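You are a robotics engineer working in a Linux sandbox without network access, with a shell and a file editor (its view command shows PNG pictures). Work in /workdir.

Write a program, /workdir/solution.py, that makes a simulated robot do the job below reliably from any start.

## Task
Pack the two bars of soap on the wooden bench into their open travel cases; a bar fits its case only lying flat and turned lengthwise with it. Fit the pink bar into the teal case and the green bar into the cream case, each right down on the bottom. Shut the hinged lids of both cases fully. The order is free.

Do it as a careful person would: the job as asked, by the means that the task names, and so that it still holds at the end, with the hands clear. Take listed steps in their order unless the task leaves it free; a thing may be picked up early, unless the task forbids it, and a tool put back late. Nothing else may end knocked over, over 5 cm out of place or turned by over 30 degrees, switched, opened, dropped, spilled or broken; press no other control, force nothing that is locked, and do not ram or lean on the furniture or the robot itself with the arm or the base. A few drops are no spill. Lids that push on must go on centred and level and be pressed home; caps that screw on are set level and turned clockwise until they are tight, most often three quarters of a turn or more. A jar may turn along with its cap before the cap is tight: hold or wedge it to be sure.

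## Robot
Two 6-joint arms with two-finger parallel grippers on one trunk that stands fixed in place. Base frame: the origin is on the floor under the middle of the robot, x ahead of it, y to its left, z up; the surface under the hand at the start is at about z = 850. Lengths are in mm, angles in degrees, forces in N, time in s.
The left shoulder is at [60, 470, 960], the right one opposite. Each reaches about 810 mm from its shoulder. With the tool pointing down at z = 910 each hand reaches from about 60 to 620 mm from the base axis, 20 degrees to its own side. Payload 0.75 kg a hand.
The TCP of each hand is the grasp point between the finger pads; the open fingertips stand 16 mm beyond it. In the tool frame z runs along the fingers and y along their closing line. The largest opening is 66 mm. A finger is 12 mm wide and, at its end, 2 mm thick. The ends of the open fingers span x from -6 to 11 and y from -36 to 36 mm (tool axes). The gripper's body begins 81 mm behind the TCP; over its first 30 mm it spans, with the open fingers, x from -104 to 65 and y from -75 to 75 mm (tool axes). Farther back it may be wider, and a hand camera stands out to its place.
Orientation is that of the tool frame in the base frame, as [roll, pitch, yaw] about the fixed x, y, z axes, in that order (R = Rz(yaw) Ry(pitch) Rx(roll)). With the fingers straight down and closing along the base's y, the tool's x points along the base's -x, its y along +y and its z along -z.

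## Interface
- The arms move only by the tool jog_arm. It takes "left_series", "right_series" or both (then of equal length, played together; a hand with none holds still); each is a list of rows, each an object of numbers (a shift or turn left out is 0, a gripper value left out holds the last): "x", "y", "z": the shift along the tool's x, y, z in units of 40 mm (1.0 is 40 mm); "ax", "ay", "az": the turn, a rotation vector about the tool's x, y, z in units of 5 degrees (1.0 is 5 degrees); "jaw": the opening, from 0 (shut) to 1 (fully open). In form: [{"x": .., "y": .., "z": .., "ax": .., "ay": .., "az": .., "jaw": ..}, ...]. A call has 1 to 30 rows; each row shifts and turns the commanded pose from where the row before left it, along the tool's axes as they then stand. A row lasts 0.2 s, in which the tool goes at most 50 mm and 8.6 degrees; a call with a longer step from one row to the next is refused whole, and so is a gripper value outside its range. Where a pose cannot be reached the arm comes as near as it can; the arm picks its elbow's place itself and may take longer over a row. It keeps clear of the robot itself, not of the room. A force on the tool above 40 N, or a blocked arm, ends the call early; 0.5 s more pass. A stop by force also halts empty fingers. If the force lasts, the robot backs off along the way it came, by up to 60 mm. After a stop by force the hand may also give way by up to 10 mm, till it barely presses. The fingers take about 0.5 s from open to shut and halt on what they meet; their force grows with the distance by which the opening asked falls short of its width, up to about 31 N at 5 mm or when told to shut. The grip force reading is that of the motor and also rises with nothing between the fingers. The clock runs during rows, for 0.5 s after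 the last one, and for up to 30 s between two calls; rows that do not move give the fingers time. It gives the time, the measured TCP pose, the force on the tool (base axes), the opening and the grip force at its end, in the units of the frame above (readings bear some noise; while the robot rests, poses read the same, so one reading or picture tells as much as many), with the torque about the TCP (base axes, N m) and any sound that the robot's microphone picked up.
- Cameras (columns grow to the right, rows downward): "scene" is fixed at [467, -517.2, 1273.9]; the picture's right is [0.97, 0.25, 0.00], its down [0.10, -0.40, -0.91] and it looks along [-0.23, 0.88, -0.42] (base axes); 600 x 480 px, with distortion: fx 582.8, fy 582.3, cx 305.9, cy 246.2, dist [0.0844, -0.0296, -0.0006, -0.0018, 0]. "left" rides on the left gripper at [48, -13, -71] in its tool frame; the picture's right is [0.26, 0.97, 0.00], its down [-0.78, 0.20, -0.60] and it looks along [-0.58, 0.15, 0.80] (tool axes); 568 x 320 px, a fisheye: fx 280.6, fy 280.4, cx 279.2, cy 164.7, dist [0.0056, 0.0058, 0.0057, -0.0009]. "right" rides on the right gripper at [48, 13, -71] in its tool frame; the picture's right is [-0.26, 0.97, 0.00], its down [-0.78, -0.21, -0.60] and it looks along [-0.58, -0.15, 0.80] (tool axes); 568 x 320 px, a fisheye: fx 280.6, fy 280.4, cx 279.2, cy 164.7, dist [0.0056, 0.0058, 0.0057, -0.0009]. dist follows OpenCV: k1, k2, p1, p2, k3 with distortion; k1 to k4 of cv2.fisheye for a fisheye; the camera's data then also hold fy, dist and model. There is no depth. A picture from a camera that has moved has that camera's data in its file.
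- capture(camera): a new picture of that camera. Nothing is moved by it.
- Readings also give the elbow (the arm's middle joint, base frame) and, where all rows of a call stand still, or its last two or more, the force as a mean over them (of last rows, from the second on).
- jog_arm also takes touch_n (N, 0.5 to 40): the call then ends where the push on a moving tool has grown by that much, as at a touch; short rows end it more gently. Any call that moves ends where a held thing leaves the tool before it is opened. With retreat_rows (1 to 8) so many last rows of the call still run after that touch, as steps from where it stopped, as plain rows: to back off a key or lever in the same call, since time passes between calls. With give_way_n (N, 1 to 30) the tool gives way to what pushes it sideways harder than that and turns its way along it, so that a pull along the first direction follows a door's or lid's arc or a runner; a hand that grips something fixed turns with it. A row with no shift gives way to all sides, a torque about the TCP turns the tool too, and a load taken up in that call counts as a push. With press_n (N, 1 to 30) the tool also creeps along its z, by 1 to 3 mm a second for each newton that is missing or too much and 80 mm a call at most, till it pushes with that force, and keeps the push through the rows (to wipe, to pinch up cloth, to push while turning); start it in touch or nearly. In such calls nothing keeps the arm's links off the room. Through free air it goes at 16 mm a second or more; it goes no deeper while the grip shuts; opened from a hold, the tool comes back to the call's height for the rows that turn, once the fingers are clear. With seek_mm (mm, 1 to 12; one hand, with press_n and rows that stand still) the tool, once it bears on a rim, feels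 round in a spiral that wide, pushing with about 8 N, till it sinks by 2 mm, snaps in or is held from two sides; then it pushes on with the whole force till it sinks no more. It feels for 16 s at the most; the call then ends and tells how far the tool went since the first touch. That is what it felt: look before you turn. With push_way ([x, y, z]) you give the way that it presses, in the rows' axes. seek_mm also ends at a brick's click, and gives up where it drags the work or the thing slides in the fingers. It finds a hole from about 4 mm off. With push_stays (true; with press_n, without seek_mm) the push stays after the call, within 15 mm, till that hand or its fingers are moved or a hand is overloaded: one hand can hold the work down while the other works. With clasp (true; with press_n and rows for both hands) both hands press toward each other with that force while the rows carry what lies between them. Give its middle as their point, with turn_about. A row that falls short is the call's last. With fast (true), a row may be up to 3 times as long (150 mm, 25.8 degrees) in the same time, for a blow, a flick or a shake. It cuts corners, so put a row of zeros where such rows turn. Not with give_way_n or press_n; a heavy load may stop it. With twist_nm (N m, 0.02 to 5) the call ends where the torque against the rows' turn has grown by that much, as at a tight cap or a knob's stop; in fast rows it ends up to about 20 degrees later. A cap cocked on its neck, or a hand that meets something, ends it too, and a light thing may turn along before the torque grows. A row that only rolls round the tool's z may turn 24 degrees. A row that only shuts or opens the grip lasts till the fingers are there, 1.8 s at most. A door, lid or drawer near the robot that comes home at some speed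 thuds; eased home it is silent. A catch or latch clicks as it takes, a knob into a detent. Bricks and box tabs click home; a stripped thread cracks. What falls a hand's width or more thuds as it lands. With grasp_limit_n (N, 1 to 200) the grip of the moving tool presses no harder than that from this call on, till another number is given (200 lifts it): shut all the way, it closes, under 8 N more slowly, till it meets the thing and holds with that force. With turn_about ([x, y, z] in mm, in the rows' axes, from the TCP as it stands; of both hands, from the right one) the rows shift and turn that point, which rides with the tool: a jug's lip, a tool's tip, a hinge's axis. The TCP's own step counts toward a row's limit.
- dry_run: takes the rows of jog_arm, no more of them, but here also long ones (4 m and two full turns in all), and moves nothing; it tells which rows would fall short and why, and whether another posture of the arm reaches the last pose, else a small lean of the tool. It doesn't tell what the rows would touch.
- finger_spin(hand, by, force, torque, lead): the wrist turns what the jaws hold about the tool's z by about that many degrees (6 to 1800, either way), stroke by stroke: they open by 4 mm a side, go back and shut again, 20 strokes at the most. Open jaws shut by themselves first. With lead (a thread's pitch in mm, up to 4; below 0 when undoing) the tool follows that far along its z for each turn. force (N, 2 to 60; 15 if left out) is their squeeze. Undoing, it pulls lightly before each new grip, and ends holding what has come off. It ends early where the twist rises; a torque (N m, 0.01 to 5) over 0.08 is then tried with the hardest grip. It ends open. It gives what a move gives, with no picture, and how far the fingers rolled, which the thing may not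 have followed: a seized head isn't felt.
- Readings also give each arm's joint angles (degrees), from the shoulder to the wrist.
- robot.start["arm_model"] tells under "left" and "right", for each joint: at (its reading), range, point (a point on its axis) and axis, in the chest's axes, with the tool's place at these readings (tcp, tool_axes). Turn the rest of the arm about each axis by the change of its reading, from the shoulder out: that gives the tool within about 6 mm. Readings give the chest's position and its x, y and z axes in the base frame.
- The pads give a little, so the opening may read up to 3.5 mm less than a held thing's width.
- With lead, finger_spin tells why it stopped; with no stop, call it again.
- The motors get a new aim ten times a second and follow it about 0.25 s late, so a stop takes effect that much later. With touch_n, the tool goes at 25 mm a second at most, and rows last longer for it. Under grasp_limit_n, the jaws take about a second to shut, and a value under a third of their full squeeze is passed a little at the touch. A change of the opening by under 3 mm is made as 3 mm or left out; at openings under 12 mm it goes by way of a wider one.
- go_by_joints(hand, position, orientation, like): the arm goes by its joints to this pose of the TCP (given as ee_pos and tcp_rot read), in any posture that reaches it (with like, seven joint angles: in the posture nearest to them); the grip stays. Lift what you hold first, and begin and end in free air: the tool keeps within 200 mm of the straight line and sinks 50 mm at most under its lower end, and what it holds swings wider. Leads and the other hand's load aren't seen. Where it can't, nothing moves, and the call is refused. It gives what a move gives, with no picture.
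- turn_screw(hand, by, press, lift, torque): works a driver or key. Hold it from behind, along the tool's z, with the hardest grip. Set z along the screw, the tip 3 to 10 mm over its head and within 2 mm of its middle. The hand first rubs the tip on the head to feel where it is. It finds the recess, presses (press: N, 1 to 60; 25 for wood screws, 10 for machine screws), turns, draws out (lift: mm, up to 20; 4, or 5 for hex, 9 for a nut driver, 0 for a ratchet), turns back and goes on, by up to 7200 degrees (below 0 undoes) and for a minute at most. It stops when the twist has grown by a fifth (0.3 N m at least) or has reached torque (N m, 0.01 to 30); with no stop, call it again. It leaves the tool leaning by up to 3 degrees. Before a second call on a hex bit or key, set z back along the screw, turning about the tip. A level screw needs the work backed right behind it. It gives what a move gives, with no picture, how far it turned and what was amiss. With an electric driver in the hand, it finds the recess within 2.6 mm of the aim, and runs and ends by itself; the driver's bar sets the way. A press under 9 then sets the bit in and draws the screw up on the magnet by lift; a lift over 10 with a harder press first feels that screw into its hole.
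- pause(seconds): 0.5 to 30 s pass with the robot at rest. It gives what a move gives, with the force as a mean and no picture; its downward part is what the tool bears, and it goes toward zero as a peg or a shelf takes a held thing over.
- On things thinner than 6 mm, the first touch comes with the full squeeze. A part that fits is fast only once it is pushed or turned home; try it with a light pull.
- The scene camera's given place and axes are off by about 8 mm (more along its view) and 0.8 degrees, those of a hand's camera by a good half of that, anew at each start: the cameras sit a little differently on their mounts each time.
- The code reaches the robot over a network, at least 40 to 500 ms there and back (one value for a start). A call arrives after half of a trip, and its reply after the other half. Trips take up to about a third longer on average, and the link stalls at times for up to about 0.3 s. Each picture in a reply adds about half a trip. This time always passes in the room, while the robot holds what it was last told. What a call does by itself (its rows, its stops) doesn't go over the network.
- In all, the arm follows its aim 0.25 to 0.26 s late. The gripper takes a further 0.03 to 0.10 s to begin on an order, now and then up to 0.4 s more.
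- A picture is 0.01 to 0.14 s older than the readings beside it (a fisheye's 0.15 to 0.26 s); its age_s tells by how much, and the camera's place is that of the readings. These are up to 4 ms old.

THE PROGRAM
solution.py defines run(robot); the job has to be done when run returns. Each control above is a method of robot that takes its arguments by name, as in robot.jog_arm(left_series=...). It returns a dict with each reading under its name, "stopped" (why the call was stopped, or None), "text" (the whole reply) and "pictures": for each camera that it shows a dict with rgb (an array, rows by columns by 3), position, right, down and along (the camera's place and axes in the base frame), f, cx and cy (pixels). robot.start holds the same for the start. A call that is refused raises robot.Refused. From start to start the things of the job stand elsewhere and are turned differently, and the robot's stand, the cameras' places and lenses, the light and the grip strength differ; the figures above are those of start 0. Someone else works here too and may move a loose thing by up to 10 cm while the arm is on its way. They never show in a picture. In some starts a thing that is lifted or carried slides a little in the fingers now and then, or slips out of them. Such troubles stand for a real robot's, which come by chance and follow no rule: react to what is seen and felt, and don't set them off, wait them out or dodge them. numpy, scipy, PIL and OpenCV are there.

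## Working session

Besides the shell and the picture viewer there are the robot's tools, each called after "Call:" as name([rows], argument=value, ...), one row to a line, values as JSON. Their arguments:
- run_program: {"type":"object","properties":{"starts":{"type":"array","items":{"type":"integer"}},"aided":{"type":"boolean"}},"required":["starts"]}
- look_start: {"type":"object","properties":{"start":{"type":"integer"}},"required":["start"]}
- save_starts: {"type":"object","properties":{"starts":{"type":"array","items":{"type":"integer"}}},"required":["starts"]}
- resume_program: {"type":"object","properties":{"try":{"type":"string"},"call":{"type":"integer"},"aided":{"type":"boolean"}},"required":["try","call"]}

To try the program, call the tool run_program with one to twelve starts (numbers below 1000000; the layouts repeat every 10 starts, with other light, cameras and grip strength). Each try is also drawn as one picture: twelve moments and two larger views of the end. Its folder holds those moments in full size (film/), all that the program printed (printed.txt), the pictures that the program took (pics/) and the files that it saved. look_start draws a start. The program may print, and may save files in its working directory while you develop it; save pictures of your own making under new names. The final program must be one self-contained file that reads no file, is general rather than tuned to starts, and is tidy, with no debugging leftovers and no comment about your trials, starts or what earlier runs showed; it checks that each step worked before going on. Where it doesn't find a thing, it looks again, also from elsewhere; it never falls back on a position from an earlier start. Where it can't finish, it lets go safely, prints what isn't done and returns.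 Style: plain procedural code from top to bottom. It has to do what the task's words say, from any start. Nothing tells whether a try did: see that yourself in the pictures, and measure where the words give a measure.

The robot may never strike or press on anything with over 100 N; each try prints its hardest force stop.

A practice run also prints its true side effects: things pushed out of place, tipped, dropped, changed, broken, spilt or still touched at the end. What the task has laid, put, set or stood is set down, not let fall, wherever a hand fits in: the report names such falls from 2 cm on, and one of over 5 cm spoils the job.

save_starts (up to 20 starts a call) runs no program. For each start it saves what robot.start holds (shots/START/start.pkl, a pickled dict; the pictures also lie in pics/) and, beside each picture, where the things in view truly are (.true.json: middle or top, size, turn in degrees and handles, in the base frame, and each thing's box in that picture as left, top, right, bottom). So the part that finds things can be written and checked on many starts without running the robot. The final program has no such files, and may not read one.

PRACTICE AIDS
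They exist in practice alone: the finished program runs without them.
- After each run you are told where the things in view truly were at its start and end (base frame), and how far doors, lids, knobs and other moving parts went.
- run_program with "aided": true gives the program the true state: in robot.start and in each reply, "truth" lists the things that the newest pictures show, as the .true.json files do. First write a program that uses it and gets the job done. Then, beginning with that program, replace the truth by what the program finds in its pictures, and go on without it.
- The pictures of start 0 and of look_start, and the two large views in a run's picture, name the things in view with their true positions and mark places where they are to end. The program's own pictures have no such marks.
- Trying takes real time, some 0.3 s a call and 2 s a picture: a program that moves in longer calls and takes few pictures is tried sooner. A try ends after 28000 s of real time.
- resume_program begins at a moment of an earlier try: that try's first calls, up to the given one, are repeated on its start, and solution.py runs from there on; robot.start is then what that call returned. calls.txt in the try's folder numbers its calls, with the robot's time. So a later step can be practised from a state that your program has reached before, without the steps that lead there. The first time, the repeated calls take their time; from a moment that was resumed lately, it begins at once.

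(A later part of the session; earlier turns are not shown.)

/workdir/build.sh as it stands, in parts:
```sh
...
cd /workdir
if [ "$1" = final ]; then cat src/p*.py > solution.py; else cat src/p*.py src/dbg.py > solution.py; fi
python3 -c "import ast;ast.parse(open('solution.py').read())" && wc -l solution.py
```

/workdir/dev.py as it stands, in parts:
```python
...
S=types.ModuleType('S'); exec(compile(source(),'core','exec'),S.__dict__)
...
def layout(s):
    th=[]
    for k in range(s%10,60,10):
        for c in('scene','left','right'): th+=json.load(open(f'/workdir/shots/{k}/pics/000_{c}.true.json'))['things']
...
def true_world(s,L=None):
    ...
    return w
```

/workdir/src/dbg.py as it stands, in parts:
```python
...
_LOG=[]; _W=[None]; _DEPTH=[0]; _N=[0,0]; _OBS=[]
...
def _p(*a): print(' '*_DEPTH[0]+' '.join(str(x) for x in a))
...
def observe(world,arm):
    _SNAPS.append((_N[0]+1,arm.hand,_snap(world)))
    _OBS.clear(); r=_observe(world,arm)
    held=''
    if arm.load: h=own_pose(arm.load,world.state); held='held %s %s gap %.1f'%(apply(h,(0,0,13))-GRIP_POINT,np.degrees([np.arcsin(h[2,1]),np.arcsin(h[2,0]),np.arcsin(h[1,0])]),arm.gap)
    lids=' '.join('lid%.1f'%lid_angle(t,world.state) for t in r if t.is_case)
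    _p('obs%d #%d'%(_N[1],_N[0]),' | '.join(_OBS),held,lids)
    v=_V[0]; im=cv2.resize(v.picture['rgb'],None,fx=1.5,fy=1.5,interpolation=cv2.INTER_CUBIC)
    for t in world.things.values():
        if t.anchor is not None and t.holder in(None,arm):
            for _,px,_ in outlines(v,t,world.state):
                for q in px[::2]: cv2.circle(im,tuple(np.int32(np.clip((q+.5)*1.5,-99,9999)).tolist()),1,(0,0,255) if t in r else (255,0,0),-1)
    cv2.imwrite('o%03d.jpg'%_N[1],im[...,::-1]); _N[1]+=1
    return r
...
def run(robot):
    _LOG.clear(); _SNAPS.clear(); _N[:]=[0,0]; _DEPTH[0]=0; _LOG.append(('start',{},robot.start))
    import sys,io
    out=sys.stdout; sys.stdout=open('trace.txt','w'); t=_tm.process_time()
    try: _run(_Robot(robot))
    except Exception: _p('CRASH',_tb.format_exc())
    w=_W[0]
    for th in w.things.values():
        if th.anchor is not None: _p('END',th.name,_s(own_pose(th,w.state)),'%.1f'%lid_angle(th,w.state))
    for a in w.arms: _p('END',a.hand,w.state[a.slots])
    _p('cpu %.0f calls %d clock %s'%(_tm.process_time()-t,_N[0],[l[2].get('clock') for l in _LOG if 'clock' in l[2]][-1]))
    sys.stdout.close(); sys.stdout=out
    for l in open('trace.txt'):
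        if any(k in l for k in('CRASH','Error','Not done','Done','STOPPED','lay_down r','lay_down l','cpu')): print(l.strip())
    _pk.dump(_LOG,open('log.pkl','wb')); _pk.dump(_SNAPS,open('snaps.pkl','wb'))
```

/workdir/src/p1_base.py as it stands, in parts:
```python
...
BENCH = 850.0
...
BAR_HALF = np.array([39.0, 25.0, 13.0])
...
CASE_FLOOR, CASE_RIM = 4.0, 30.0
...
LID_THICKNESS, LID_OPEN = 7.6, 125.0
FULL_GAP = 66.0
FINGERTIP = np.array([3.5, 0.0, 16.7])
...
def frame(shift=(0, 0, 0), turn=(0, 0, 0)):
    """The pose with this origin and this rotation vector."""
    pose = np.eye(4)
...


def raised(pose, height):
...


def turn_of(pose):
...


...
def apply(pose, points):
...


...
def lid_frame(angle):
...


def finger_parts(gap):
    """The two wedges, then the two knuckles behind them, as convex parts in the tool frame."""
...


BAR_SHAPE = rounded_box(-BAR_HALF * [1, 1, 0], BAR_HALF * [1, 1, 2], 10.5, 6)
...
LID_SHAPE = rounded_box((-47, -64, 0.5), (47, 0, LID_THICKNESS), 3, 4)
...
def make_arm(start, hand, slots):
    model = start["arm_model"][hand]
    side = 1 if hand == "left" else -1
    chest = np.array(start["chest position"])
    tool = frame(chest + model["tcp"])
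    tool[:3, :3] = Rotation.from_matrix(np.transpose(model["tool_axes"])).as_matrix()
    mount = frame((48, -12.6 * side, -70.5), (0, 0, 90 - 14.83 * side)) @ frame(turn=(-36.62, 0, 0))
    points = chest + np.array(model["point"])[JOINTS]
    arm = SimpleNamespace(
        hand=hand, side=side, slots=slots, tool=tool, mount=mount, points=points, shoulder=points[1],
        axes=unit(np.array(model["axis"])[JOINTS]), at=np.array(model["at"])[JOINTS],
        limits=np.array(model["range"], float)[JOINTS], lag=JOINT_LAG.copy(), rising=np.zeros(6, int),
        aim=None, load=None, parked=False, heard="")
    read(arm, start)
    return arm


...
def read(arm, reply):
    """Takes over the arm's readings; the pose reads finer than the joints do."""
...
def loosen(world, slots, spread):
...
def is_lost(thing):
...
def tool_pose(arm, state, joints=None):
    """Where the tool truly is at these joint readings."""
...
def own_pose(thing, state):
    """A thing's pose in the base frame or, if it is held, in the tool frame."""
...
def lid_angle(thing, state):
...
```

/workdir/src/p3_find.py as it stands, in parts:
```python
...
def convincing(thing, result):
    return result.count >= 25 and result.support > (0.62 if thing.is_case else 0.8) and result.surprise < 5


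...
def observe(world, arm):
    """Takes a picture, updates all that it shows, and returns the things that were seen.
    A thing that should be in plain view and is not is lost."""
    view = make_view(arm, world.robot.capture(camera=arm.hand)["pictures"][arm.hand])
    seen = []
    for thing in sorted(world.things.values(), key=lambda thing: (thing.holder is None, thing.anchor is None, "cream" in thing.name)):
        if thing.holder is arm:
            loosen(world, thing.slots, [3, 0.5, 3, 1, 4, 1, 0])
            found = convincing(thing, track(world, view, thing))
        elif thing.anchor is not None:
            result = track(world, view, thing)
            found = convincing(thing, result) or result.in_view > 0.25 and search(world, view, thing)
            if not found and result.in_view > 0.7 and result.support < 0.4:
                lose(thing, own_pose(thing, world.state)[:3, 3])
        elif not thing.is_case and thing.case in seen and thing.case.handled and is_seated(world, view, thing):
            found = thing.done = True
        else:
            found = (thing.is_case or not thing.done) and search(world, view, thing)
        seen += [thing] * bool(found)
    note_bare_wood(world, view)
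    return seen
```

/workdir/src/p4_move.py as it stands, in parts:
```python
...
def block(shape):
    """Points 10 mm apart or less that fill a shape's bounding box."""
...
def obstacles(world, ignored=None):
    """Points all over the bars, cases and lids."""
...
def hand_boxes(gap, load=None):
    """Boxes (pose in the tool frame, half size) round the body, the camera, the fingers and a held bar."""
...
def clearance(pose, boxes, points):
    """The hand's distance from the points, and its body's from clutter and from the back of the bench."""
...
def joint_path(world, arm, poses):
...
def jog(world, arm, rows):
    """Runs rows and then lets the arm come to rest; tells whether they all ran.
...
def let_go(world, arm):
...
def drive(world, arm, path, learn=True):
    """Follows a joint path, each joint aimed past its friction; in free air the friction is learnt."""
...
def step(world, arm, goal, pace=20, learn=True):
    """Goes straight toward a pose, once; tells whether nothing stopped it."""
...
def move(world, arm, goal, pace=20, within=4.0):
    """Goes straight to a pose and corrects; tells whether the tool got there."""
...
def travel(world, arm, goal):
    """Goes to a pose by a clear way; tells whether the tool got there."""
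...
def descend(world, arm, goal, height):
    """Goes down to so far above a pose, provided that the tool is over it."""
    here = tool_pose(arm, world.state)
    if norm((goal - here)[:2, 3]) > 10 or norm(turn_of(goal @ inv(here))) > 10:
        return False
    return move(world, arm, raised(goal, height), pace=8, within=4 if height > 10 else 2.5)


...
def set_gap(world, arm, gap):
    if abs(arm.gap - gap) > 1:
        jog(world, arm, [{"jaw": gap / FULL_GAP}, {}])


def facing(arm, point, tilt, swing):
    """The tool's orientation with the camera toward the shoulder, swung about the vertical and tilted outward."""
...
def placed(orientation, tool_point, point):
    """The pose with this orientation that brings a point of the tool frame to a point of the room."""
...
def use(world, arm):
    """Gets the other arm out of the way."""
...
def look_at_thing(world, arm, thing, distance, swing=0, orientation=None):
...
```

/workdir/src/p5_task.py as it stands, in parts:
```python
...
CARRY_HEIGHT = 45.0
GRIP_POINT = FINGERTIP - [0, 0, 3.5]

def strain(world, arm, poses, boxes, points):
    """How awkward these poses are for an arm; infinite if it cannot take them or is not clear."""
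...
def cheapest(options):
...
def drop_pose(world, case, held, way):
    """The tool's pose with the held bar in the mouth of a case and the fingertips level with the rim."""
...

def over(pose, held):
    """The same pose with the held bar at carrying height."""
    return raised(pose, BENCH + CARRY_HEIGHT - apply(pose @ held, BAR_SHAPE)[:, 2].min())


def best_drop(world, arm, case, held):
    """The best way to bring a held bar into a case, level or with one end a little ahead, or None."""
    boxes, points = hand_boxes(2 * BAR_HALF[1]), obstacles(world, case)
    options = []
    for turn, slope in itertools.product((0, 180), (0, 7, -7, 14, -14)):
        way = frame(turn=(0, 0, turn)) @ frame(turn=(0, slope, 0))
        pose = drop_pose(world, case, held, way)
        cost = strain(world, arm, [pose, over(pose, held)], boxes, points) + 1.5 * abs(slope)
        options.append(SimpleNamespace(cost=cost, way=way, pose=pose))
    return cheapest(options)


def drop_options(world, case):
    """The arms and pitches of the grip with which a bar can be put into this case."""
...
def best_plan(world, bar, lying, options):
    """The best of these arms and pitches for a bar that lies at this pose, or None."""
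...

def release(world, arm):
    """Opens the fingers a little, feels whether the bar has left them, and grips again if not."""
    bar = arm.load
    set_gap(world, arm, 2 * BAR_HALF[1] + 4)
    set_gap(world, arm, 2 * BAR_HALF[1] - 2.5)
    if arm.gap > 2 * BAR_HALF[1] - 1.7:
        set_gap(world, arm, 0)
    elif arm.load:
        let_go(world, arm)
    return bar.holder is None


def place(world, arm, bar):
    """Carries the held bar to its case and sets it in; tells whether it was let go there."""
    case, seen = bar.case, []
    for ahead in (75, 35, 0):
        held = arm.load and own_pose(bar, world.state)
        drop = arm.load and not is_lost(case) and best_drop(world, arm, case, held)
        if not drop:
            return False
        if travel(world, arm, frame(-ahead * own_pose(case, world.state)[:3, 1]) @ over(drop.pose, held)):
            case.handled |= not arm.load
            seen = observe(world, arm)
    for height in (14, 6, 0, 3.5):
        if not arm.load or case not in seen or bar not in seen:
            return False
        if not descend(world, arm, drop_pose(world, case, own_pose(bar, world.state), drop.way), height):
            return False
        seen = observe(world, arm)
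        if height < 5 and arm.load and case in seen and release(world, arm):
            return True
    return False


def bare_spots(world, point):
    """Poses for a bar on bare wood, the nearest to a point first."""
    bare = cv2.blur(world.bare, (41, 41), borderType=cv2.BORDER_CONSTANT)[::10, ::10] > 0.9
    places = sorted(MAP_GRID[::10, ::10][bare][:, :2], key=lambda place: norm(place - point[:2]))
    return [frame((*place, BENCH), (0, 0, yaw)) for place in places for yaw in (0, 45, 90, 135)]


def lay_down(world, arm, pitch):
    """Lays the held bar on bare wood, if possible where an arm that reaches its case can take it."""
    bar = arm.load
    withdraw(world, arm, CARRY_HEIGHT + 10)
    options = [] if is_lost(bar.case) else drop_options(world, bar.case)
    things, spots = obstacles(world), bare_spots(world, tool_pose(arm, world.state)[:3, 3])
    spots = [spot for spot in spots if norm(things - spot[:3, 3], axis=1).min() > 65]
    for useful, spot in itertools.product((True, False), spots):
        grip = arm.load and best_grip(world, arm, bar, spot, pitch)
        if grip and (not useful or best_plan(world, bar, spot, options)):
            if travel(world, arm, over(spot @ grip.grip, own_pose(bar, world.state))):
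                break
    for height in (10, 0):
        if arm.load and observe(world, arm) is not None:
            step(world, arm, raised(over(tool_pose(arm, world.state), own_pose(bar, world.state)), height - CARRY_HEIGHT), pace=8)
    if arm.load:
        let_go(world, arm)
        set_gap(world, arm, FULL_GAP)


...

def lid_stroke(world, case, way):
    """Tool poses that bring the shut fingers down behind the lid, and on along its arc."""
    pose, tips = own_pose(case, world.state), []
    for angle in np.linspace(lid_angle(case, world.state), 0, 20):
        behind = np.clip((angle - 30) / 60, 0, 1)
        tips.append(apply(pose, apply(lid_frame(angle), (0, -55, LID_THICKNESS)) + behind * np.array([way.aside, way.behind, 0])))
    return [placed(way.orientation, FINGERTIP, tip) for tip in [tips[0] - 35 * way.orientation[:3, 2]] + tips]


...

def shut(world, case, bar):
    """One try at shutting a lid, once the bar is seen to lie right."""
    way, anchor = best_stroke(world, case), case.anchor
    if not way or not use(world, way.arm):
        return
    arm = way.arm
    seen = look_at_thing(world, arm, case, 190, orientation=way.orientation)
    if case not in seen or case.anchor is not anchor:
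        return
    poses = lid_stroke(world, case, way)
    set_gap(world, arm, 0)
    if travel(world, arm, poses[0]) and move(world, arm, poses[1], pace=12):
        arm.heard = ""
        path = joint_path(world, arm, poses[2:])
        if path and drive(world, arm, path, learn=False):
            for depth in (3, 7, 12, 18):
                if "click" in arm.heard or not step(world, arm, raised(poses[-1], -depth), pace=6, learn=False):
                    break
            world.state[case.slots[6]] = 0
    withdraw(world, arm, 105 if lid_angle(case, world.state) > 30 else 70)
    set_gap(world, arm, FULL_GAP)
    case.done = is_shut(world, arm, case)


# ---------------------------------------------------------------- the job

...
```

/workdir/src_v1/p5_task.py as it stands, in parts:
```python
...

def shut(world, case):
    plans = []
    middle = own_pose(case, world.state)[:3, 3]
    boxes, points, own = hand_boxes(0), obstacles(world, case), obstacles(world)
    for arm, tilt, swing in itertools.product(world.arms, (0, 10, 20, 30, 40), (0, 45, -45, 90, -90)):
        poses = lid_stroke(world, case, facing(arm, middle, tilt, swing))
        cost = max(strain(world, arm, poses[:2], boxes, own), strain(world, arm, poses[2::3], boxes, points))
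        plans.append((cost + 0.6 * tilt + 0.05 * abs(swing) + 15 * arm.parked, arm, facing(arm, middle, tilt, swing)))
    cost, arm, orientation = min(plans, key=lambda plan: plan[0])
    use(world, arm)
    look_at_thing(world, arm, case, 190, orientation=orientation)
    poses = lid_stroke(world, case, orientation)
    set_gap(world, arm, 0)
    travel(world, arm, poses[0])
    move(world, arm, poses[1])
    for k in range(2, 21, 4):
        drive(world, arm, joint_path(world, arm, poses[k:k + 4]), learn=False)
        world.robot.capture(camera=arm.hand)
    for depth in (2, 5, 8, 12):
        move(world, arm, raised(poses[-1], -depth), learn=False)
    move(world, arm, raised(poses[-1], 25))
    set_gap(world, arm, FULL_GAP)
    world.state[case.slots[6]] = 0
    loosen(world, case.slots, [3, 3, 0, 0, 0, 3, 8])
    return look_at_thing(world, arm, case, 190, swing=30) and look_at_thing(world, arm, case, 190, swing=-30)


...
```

View /workdir/pics/m.png

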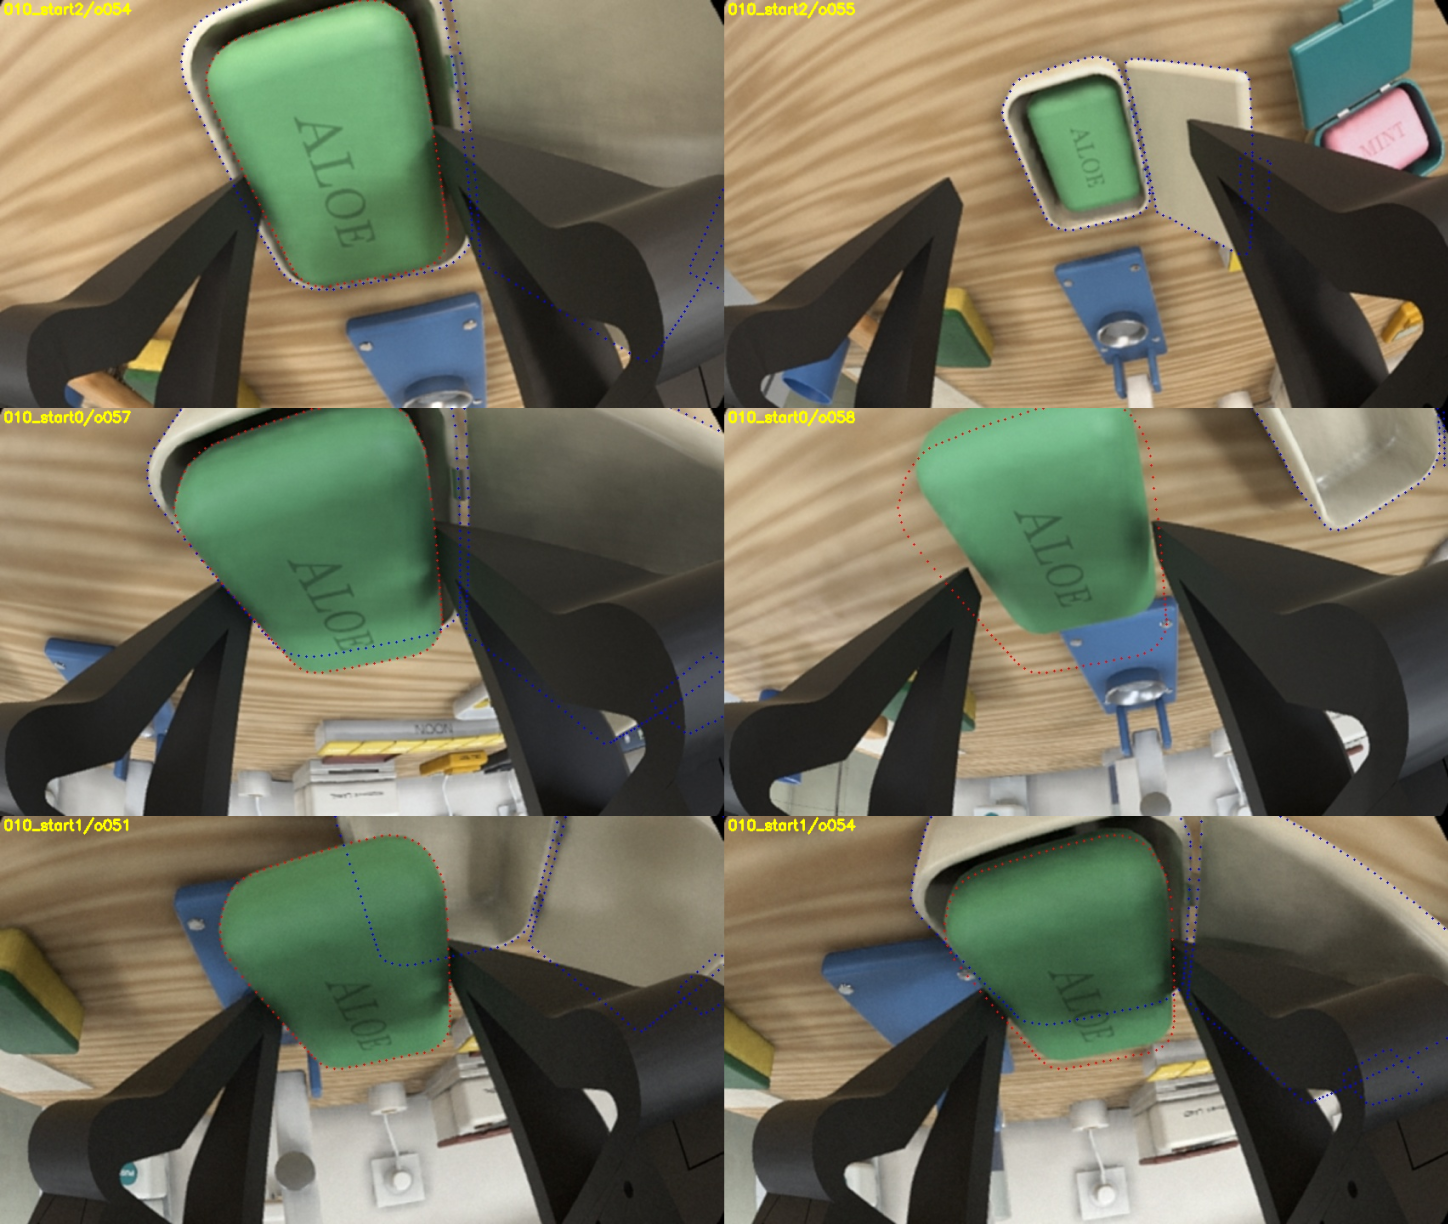

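```bash
cd /workdir && python3 - <<'EOF'
def sub(f,a,b):
    s=open(f).read(); assert s.count(a)==1,(f,a,s.count(a)); open(f,'w').write(s.replace(a,b))
def between(f,a,b,new):
    s=open(f).read(); i=s.index(a); j=s.index(b,i) if b else len(s); open(f,'w').write(s[:i]+new+s[j:])
f='src/p5_task.py'
sub(f,'FINGERTIP - [0, 0, 3.5]','FINGERTIP - [0, 0, 2]')
sub(f,'(0, 7, -7, 14, -14)','(0, 5, -5, 10, -10)')
sub(f,'1.5 * abs(slope)','4 * abs(slope)')
between(f,'def release(','def bare_spots(','''def release(world, arm):
    """Opens the fingers as far as the case lets them and takes them off its walls again;
    tells whether that freed the bar."""
    set_gap(world, arm, 2 * BAR_HALF[1] + 5)
    if arm.load and arm.gap > 2 * BAR_HALF[1] + 1:
        let_go(world, arm)
    set_gap(world, arm, 0 if arm.load else 2 * BAR_HALF[1] + 1)
    return not arm.load


def place(world, arm, bar, approach):
    """Carries the held bar to its case, looking from so far ahead of it, and sets it in."""
    case, seen = bar.case, []
    for ahead in approach:
        held = arm.load and own_pose(bar, world.state)
        drop = arm.load and not is_lost(case) and best_drop(world, arm, case, held)
        if not drop:
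            return
        arrived = travel(world, arm, frame(-ahead * own_pose(case, world.state)[:3, 1]) @ over(drop.pose, held))
        seen = observe(world, arm) if arrived else []
    for underside in (CASE_RIM + 8, CASE_RIM - 3, 0):
        if not arm.load or case not in seen or bar not in seen:
            return
        pose = drop_pose(world, case, own_pose(bar, world.state), drop.way)
        height = (over(pose, own_pose(bar, world.state), underside) - pose)[2, 3]
        if not descend(world, arm, pose, max(height, 0)):
            return
        seen = observe(world, arm)
    if arm.load and not release(world, arm) and descend(world, arm, pose, 4):
        release(world, arm)


''')
between(f,'def over(','def best_drop(','''def over(pose, held, height=CARRY_HEIGHT):
    """The same pose with the held bar so high over the bench."""
    return raised(pose, BENCH + height - apply(pose @ held, BAR_SHAPE)[:, 2].min())


''')
sub(f,'raised(over(tool_pose(arm, world.state), own_pose(bar, world.state)), height - CARRY_HEIGHT)','over(tool_pose(arm, world.state), own_pose(bar, world.state), height)')
sub(f,'''        place(world, arm, bar)
''','''        for approach in ((75, 35, 0), (60, 0), (75, 35, 0)):
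            if arm.load:
                step(world, arm, over(tool_pose(arm, world.state), own_pose(bar, world.state)), pace=12)
                place(world, arm, bar, approach)
''')
between(f,'def lid_stroke(','# ---------------------------------------------------------------- the job','''def finger_front(orientation, height):
    """How far the shut fingers stand out toward -y at this height over their tips."""
    corners = apply(orientation, np.array(finger_parts(0)[:2]) - FINGERTIP)
    tips, roots = corners[:, :4].reshape(-1, 3), corners[:, 4:].reshape(-1, 3)
    part = np.maximum((height - tips[:, 2]) / (roots[:, 2] - tips[:, 2]), 0)
    return -np.min(tips[:, 1] + part * (roots[:, 1] - tips[:, 1]))


def lid_stroke(world, case, orientation, end):
    """Tool poses that bring the shut fingers down behind the lid and then turn it to the end angle.
    While the lid leans back they rise faster than its tab, for a level push would jam it."""
    pose, start, tips = own_pose(case, world.state), lid_angle(case, world.state), []
    turned = frame(turn=-turn_of(pose)) @ orientation
    for angle in np.linspace(start, end, 14):
        tip, tab = apply(lid_frame(angle), [(0, -55, LID_THICKNESS), (0, -73, 4.7)])
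        tip[2] -= np.interp(angle, [90, LID_OPEN], [0, 20])
        tip[1] = max(tip[1] + 4 * np.sin(np.radians(angle)), tab[1] + finger_front(turned, tab[2] - tip[2]))
        tips.append(tip)
    ready = tips[0] + 7 * np.array([0, np.sin(np.radians(min(start, 90))), np.cos(np.radians(min(start, 90)))])
    above = ready - turned[:3, 2] * (50 if start > 100 else 30)
    return [placed(orientation, FINGERTIP, apply(pose, tip)) for tip in [above, ready] + tips]


def best_stroke(world, case, end):
    """The arm and the orientation that suit this lid best, or None."""
    pose, boxes, points = own_pose(case, world.state), hand_boxes(0), obstacles(world, case)
    lid = apply(pose @ lid_frame(lid_angle(case, world.state)), block(LID_SHAPE))
    options = []
    for arm, tilt, swing in itertools.product(world.arms, range(0, 60, 10), (0, 45, -45, 90, -90)):
        orientation = facing(arm, pose[:3, 3], tilt, swing)
        poses = lid_stroke(world, case, orientation, end)
        lean = np.degrees(np.arcsin(orientation[:3, 2] @ pose[:3, 1]))
        cost = 0.3 * tilt + 0.5 * max(lean, 0) + 0.05 * abs(swing) + 8 * arm.parked + max(20 - clearance(poses[1], boxes[:2], lid), 0)
        options.append(SimpleNamespace(cost=cost + strain(world, arm, poses[:2] + poses[3::4], boxes, points), arm=arm, orientation=orientation))
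    return cheapest(options)


def shut(world, case):
    """One stroke on a lid, measured afterward: an open lid is first stood up, and then pressed shut."""
    end, anchor = (80 if lid_angle(case, world.state) > 100 else 0), case.anchor
    stroke = best_stroke(world, case, end)
    if not stroke or not use(world, stroke.arm):
        return
    arm = stroke.arm
    if case not in look_at_thing(world, arm, case, 190, orientation=stroke.orientation) or case.anchor is not anchor:
        return
    poses = lid_stroke(world, case, stroke.orientation, end)
    set_gap(world, arm, 0)
    if travel(world, arm, poses[0]) and move(world, arm, poses[1], pace=12, within=3):
        arm.heard = ""
        path = joint_path(world, arm, poses[2:])
        pressed = bool(path) and drive(world, arm, path, learn=False) and end == 0
        for depth in (3, 7, 12):
            if pressed and "click" not in arm.heard:
                step(world, arm, raised(poses[-1], -depth), pace=6, learn=False)
        world.state[case.slots[6]] = end
        loosen(world, case.slots, [3, 3, 0, 0, 0, 3, 8])
    step(world, arm, frame(-40 * stroke.orientation[:3, 2] + (10 * own_pose(case, world.state)[:3, 1] if end else 0)) @ tool_pose(arm, world.state))
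    set_gap(world, arm, FULL_GAP)
    if end == 0:
        looks = [case in look_at_thing(world, arm, case, 190, swing) for swing in (30, -30)]
        case.done = any(looks) and not is_lost(case) and lid_angle(case, world.state) < 2.5


''')
sub(f,'shut(world, case, bar)','shut(world, case)')
f='src/p3_find.py'
sub(f,'result.support > (0.62 if thing.is_case else 0.8) and result.surprise < 5','result.support > (0.6 if thing.is_case or thing.holder else 0.8) and result.surprise < 5')
sub(f,'[3, 0.5, 3, 1, 4, 1, 0]','[4, 0.5, 5, 1, 6, 1, 0]')
f='src/p4_move.py'
sub(f,'within=4 if height > 10 else 2.5','within=4 if height > 4 else 2.5')
sub(f,'''    if abs(arm.gap - gap) > 1:
        jog(world, arm, [{"jaw": gap / FULL_GAP}, {}])''','''    if gap != arm.asked_gap:
        arm.asked_gap = gap
        jog(world, arm, [{"jaw": gap / FULL_GAP}, {}])''')
sub('src/p1_base.py','heard="")','asked_gap=None, heard="")')
f='src/dbg.py'
sub(f,'''    _p('obs%d #%d'%(_N[1],_N[0]),' | '.join(_OBS),held,lids)
''','''    tr=''; T=_LOG[-1][2].get('truth')
    if T:
        T=T['things'] if isinstance(T,dict) else T
        if arm.load and arm.load.case.anchor is not None:
            b=apply(tool_pose(arm,world.state)@own_pose(arm.load,world.state),(0,0,13)); C=own_pose(arm.load.case,world.state)
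            near=lambda n,p:min([t for t in T if t['name']==n and 'centre' in t],key=lambda t:norm(np.array(t['centre'])-p),default=None)
            tb,tc=near('soap bar',b),near('soap case',C[:3,3])
            if tb and tc:
                CT=frame((*tc['centre'][:2],850),(0,0,tc['yaw']))
                if norm(apply(inv(C),b))<60: tr='REL est %s true %s dyaw %d'%(apply(inv(C),b),apply(inv(CT),tb['centre']),(tb['yaw']-tc['yaw']+90)%180-90)
        else: tr='TRUE '+' '.join('%s y%d'%(t['centre'],t['yaw']) if t['name']=='soap case' else 'lid%s'%t.get('now') for t in T if t['name'].startswith('soap case') and 'centre' in t)
    _p('obs%d #%d'%(_N[1],_N[0]),' | '.join(_OBS),held,lids,tr)
''')
sub(f,"'lay_down r','lay_down l',","")
EOF
cat > a11.py <<'EOF'
from dev import *
for s in range(10):
    L=layout(s); w=true_world(s,L)
    for bn,cn in S.PAIRS:
        case=w.things[cn]; bar=w.things[bn]; t=time.time()
        p=S.best_plan(w,bar,L[bn],S.drop_options(w,case)); t1=time.time()
        bar.anchor=None
        y=S.best_stroke(w,case,80); w.state[case.slots[6]]=80; z=S.best_stroke(w,case,0)
        f=lambda y:'%s c%.0f tilt %.0f lean %.0f'%(y.arm.hand,y.cost,np.degrees(np.arccos(-y.orientation[2,2])),np.degrees(np.arcsin(y.orientation[:3,2]@L[cn][:3,1])))
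        print(s,cn,p and (p.arm.hand,p.pitch,round(p.cost),int(np.round(np.degrees(np.arcsin(p.drop.way[2,0]))))),'%.1fs'%(t1-t),'|',y and f(y),'|',z and f(z),'%.1fs'%(time.time()-t1))
        w.state[case.slots[6]]=0
case=w.things['teal case']; w.state[case.slots[6]]=125.3
for end in(80,0):
    print(np.array([S.apply(np.linalg.inv(L['teal case'])@p,S.FINGERTIP)[1:] for p in S.lid_stroke(w,case,S.facing(w.arms[0],L['teal case'][:3,3],0,0),end)]).T.round(0)); w.state[case.slots[6]]=80
EOF
python3 a11.py; ./build.sh
```

```text
0 teal case ('left', 0, 1, 0) 0.3s | left c2 tilt 0 lean 0 | left c0 tilt 0 lean 0 0.6s
0 cream case ('right', 20, 13, 0) 0.4s | left c0 tilt 0 lean 0 | left c3 tilt 10 lean -10 0.9s
1 teal case ('left', 0, 0, 0) 0.4s | left c0 tilt 0 lean 0 | left c0 tilt 0 lean 0 0.6s
1 cream case ('right', 30, 29, 0) 0.1s | left c6 tilt 20 lean -18 | left c9 tilt 30 lean -27 0.7s
2 teal case ('left', 0, 0, 0) 0.4s | left c0 tilt 0 lean 0 | left c0 tilt 0 lean 0 1.0s
2 cream case ('right', 0, 9, 0) 0.3s | left c9 tilt 30 lean -24 | right c7 tilt 10 lean 8 0.9s
3 teal case ('left', 0, 5, 0) 0.3s | left c6 tilt 10 lean 2 | left c4 tilt 10 lean 2 0.6s
3 cream case ('right', 10, 6, 0) 0.2s | left c3 tilt 10 lean -10 | right c7 tilt 20 lean 2 0.9s
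4 teal case ('left', 0, 0, 0) 0.4s | left c0 tilt 0 lean 0 | left c0 tilt 0 lean 0 0.8s
4 cream case ('right', 10, 9, 0) 0.4s | right c3 tilt 10 lean -8 | right c5 tilt 10 lean -8 0.9s
5 teal case ('left', 0, 8, 0) 0.2s | left c2 tilt 0 lean 0 | left c2 tilt 0 lean 0 0.6s
5 cream case ('left', 30, 39, 0) 0.3s | right c15 tilt 40 lean -1 | right c12 tilt 40 lean -1 0.6s
6 teal case ('left', 15, 9, 0) 0.2s | left c3 tilt 10 lean -7 | left c6 tilt 20 lean -14 0.9s
6 cream case ('right', 0, 0, 0) 0.3s | right c16 tilt 20 lean 16 | right c7 tilt 10 lean 8 0.6s
7 teal case ('left', 0, 2, 0) 0.4s | right c8 tilt 20 lean -10 | left c4 tilt 0 lean 0 0.8s
7 cream case ('right', 0, 0, 0) 0.3s | right c0 tilt 0 lean 0 | right c0 tilt 0 lean 0 1.0s
8 teal case ('left', 25, 32, 0) 0.4s | left c0 tilt 0 lean 0 | left c0 tilt 0 lean 0 0.9s
8 cream case ('right', 0, 14, 0) 0.3s | right c0 tilt 0 lean 0 | right c3 tilt 10 lean -10 0.8s
9 teal case ('left', 5, 3, 0) 0.3s | left c0 tilt 0 lean 0 | left c3 tilt 10 lean -8 0.7s
9 cream case ('right', 0, 0, 0) 0.4s | right c0 tilt 0 lean 0 | right c0 tilt 0 lean 0 0.9s
[[109. 109. 102.  98.  93.  88.  84.  79.  73.  68.  63.  57.  52.  47.  43.  38.]
 [101.  51.  51.  56.  60.  64.  67.  71.  74.  77.  80.  83.  86.  86.  87.  86.]]
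[[ 45.  45.  38.  30.  22.  16.  10.   5.  -0.  -5.  -9. -13. -16. -19. -21. -23.]
 [118.  88.  86.  86.  85.  83.  81.  78.  74.  70.  66.  61.  56.  50.  44.  39.]]
1268 solution.py
```

Call:
run_program(starts=[2,0,1], aided=true)

```text
start 2: the program ran to its end; ended at 230 s after 124 calls; force stops 0; side effects: none; picture: runs/011_start2/film.png
truly, at the start (base frame, mm): soap bar middle [294.0, 272.0, 863.0], turned 84.0 degrees; soap case top [331.0, 71.0, 854.0], turned 102.0 degrees; soap case lid middle [278.0, 60.0, 905.0], turned to 125.3 degrees (shut 0.0, open 130.0); soap bar middle [312.0, -135.0, 863.0], turned 110.0 degrees; soap case top [415.0, -100.0, 854.0], turned -3.0 degrees; soap case lid middle [417.0, -46.0, 905.0], turned to 125.3 degrees (shut 0.0, open 130.0); soap case middle [331.0, 71.0, 865.0], turned 102.0 degrees; vitamin tablet middle [421.0, 130.0, 857.0], turned -90.0 degrees; vitamin tablet middle [421.0, 150.0, 857.0], turned -90.0 degrees; vitamin tablet middle [421.0, 110.0, 857.0], turned -90.0 degrees; tablet dish middle [432.0, 130.0, 857.0], turned -90.0 degrees; vitamin tablet middle [443.0, 130.0, 857.0], turned -90.0 degrees; vitamin tablet middle [443.0, 150.0, 857.0], turned -90.0 degrees; vitamin tablet middle [443.0, 110.0, 857.0], turned -90.0 degrees; soap case middle [415.0, -100.0, 865.0], turned -3.0 degrees; yellow wednesday lid middle [520.0, 130.0, 872.0], turned to -0.0 degrees (shut 0.0, open 115.0)
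truly, at the end (base frame, mm): soap bar middle [331.0, 72.0, 867.0], turned 102.0 degrees; soap case top [334.0, 72.0, 854.0], turned 102.0 degrees; soap case lid middle [334.0, 72.0, 884.0], turned to -0.0 degrees (shut 0.0, open 130.0); soap bar middle [414.0, -101.0, 867.0], turned -2.0 degrees; soap case top [415.0, -101.0, 854.0], turned -2.0 degrees; soap case lid middle [415.0, -101.0, 884.0], turned to -0.0 degrees (shut 0.0, open 130.0); rinse cup middle [560.0, -460.0, 893.0], turned -90.0 degrees; nail brush middle [560.0, -350.0, 867.0], turned 5.0 degrees; sponge middle [560.0, -260.0, 866.0]; vitamin tablet middle [421.0, 150.0, 857.0], turned -90.0 degrees; yellow monday lid middle [520.0, 190.0, 872.0], turned to -0.0 degrees (shut 0.0, open 115.0); vitamin tablet middle [443.0, 150.0, 857.0], turned -90.0 degrees; vitamin tablet middle [421.0, 130.0, 857.0], turned -90.0 degrees; tablet dish middle [432.0, 130.0, 857.0], turned -90.0 degrees; vitamin tablet middle [443.0, 130.0, 857.0], turned -90.0 degrees; yellow tuesday lid middle [520.0, 160.0, 872.0], turned to -0.0 degrees (shut 0.0, open 115.0)
truly, parts that move: soap case lid turns from 0 (shut) to 130 (open) degrees: 125.3 at the start, 125.3 to 125.3 on the way, 125.3 at the end; soap case lid turns from 0 (shut) to 130 (open) degrees: 125.3 at the start, 125.3 to 125.3 on the way, 125.3 at the end; yellow wednesday lid turns from 0 (shut) to 115 (open) degrees: -0 at the start, -0 to -0 on the way, -0 at the end; yellow sunday lid turns from 0 (shut) to 115 (open) degrees: -0 at the start, -0 to -0 on the way, -0 at the end; yellow saturday lid turns from 0 (shut) to 115 (open) degrees: -0 at the start, -0 to -0 on the way, -0 at the end; crusher lever turns from 0 (shut) to 85 (open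) degrees: 85 at the start, 85 to 85 on the way, 85 at the end; yellow friday lid turns from 0 (shut) to 115 (open) degrees: -0 at the start, -0 to -0 on the way, -0 at the end; yellow monday lid turns from 0 (shut) to 115 (open) degrees: -0 at the start, -0 to -0 on the way, -0 at the end
cpu 12 calls 124 clock 229.4

start 0: the program ran to its end; ended at 210 s after 125 calls; force stops 0; side effects: none; picture: runs/011_start0/film.png
truly, at the start (base frame, mm): soap bar middle [371.0, 390.0, 863.0], turned -125.0 degrees; soap case top [422.0, 261.0, 854.0], turned -87.0 degrees; soap case lid middle [476.0, 264.0, 905.0], turned to 125.3 degrees (shut 0.0, open 130.0); soap bar middle [338.0, -53.0, 863.0], turned 29.0 degrees; soap case top [401.0, 53.0, 854.0], turned 32.0 degrees; soap case lid middle [372.0, 98.0, 905.0], turned to 125.3 degrees (shut 0.0, open 130.0); soap case middle [401.0, 53.0, 865.0], turned 32.0 degrees; soap case middle [422.0, 261.0, 865.0], turned -87.0 degrees; crusher lever middle [655.0, -50.0, 968.0], turned to 85.0 degrees (shut 0.0, open 85.0); sponge middle [560.0, -210.0, 866.0]; vitamin tablet middle [534.0, 222.0, 857.0], turned -90.0 degrees; vitamin tablet middle [534.0, 242.0, 857.0], turned -90.0 degrees; vitamin tablet middle [534.0, 262.0, 857.0], turned -90.0 degrees; tablet dish middle [545.0, 242.0, 857.0], turned -90.0 degrees; vitamin tablet middle [556.0, 222.0, 857.0], turned -90.0 degrees; vitamin tablet middle [556.0, 242.0, 857.0], turned -90.0 degrees
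truly, at the end (base frame, mm): soap case lid middle [421.0, 261.0, 884.0], turned to -0.0 degrees (shut 0.0, open 130.0); soap bar middle [400.0, 52.0, 867.0], turned 33.0 degrees; soap case top [402.0, 51.0, 854.0], turned 33.0 degrees; soap case lid middle [402.0, 50.0, 884.0], turned to -0.0 degrees (shut 0.0, open 130.0); soap case middle [422.0, 261.0, 865.0], turned -86.0 degrees; rinse cup middle [560.0, -410.0, 893.0], turned -90.0 degrees; rechargeable battery middle [531.0, 585.0, 861.0], turned 180.0 degrees; rechargeable battery middle [552.0, 585.0, 861.0], turned 180.0 degrees; nail brush middle [560.0, -300.0, 867.0], turned 5.0 degrees; cell dish middle [562.0, 585.0, 858.0], turned -90.0 degrees; vitamin tablet middle [534.0, 262.0, 857.0], turned -90.0 degrees; rechargeable battery middle [573.0, 585.0, 861.0], turned 180.0 degrees; vitamin tablet middle [534.0, 242.0, 857.0], turned -90.0 degrees; vitamin tablet middle [556.0, 262.0, 857.0], turned -90.0 degrees; rechargeable battery middle [594.0, 585.0, 861.0], turned 180.0 degrees; tablet dish middle [545.0, 242.0, 857.0], turned -90.0 degrees
truly, parts that move: soap case lid turns from 0 (shut) to 130 (open) degrees: 125.3 at the start, -0 to 125.4 on the way, -0 at the end; soap case lid turns from 0 (shut) to 130 (open) degrees: 125.3 at the start, 125.3 to 125.4 on the way, 125.4 at the end; crusher lever turns from 0 (shut) to 85 (open) degrees: 85 at the start, 85 to 85 on the way, 85 at the end; yellow monday lid turns from 0 (shut) to 115 (open) degrees: -0 at the start, -0 to -0 on the way, -0 at the end; yellow tuesday lid turns from 0 (shut) to 115 (open) degrees: -0 at the start, -0 to -0 on the way, -0 at the end; yellow wednesday lid turns from 0 (shut) to 115 (open) degrees: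 -0 at the start, -0 to -0 on the way, -0 at the end; yellow sunday lid turns from 0 (shut) to 115 (open) degrees: -0 at the start, -0 to -0 on the way, -0 at the end; travel drawer slides from 0 (shut) to 328 (open) mm: 0 at the start, 0 to 0 on the way, 0 at the end
cpu 12 calls 125 clock 209.9

start 1: the program ran to its end; ended at 215 s after 135 calls; force stops 0; side effects: none; picture: runs/011_start1/film.png
truly, at the start (base frame, mm): soap bar middle [308.0, 454.0, 863.0], turned -143.0 degrees; soap case top [449.0, 254.0, 854.0], turned 109.0 degrees; soap case lid middle [398.0, 237.0, 905.0], turned to 125.3 degrees (shut 0.0, open 130.0); soap bar middle [274.0, -66.0, 863.0], turned -11.0 degrees; soap case top [494.0, 17.0, 854.0], turned 18.0 degrees; soap case lid middle [477.0, 68.0, 905.0], turned to 125.3 degrees (shut 0.0, open 130.0); soap case middle [494.0, 17.0, 865.0], turned 18.0 degrees; soap case middle [449.0, 254.0, 865.0], turned 109.0 degrees; vitamin tablet middle [534.0, 253.0, 857.0], turned -90.0 degrees; vitamin tablet middle [534.0, 233.0, 857.0], turned -90.0 degrees; vitamin tablet middle [534.0, 213.0, 857.0], turned -90.0 degrees; tablet dish middle [545.0, 233.0, 857.0], turned -90.0 degrees; vitamin tablet middle [556.0, 253.0, 857.0], turned -90.0 degrees; vitamin tablet middle [556.0, 233.0, 857.0], turned -90.0 degrees; sponge middle [560.0, -210.0, 866.0]; vitamin tablet middle [556.0, 213.0, 857.0], turned -90.0 degrees
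truly, at the end (base frame, mm): soap case lid middle [449.0, 254.0, 884.0], turned to -0.0 degrees (shut 0.0, open 130.0); soap bar middle [496.0, 16.0, 867.0], turned 18.0 degrees; soap case top [494.0, 18.0, 854.0], turned 18.0 degrees; soap case lid middle [477.0, 69.0, 905.0], turned to 125.4 degrees (shut 0.0, open 130.0); soap case middle [449.0, 254.0, 865.0], turned 109.0 degrees; rinse cup middle [560.0, -410.0, 893.0], turned -90.0 degrees; rechargeable battery middle [531.0, 585.0, 861.0], turned 180.0 degrees; rechargeable battery middle [552.0, 585.0, 861.0], turned 180.0 degrees; cell dish middle [562.0, 585.0, 858.0], turned -90.0 degrees; nail brush middle [560.0, -300.0, 867.0], turned 5.0 degrees; vitamin tablet middle [534.0, 253.0, 857.0], turned -90.0 degrees; rechargeable battery middle [573.0, 585.0, 861.0], turned 180.0 degrees; vitamin tablet middle [534.0, 233.0, 857.0], turned -90.0 degrees; vitamin tablet middle [556.0, 253.0, 857.0], turned -90.0 degrees; tablet dish middle [545.0, 233.0, 857.0], turned -90.0 degrees; vitamin tablet middle [534.0, 213.0, 857.0], turned -90.0 degrees
truly, parts that move: soap case lid turns from 0 (shut) to 130 (open) degrees: 125.3 at the start, 125.3 to 125.3 on the way, 125.3 at the end; soap case lid turns from 0 (shut) to 130 (open) degrees: 125.3 at the start, 125.3 to 125.3 on the way, 125.3 at the end; crusher lever turns from 0 (shut) to 85 (open) degrees: 85 at the start, 85 to 85 on the way, 85 at the end; yellow monday lid turns from 0 (shut) to 115 (open) degrees: -0 at the start, -0 to -0 on the way, -0 at the end; yellow tuesday lid turns from 0 (shut) to 115 (open) degrees: -0 at the start, -0 to -0 on the way, -0 at the end; yellow wednesday lid turns from 0 (shut) to 115 (open) degrees: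 -0 at the start, -0 to -0 on the way, -0 at the end; yellow thursday lid turns from 0 (shut) to 115 (open) degrees: -0 at the start, -0 to -0 on the way, -0 at the end; soap case lid turns from 0 (shut) to 130 (open) degrees: 125.2 at the start, 125.2 to 125.3 on the way, 125.3 at the end
Not done: the cream case is not shut.
cpu 17 calls 135 clock 215.2
```

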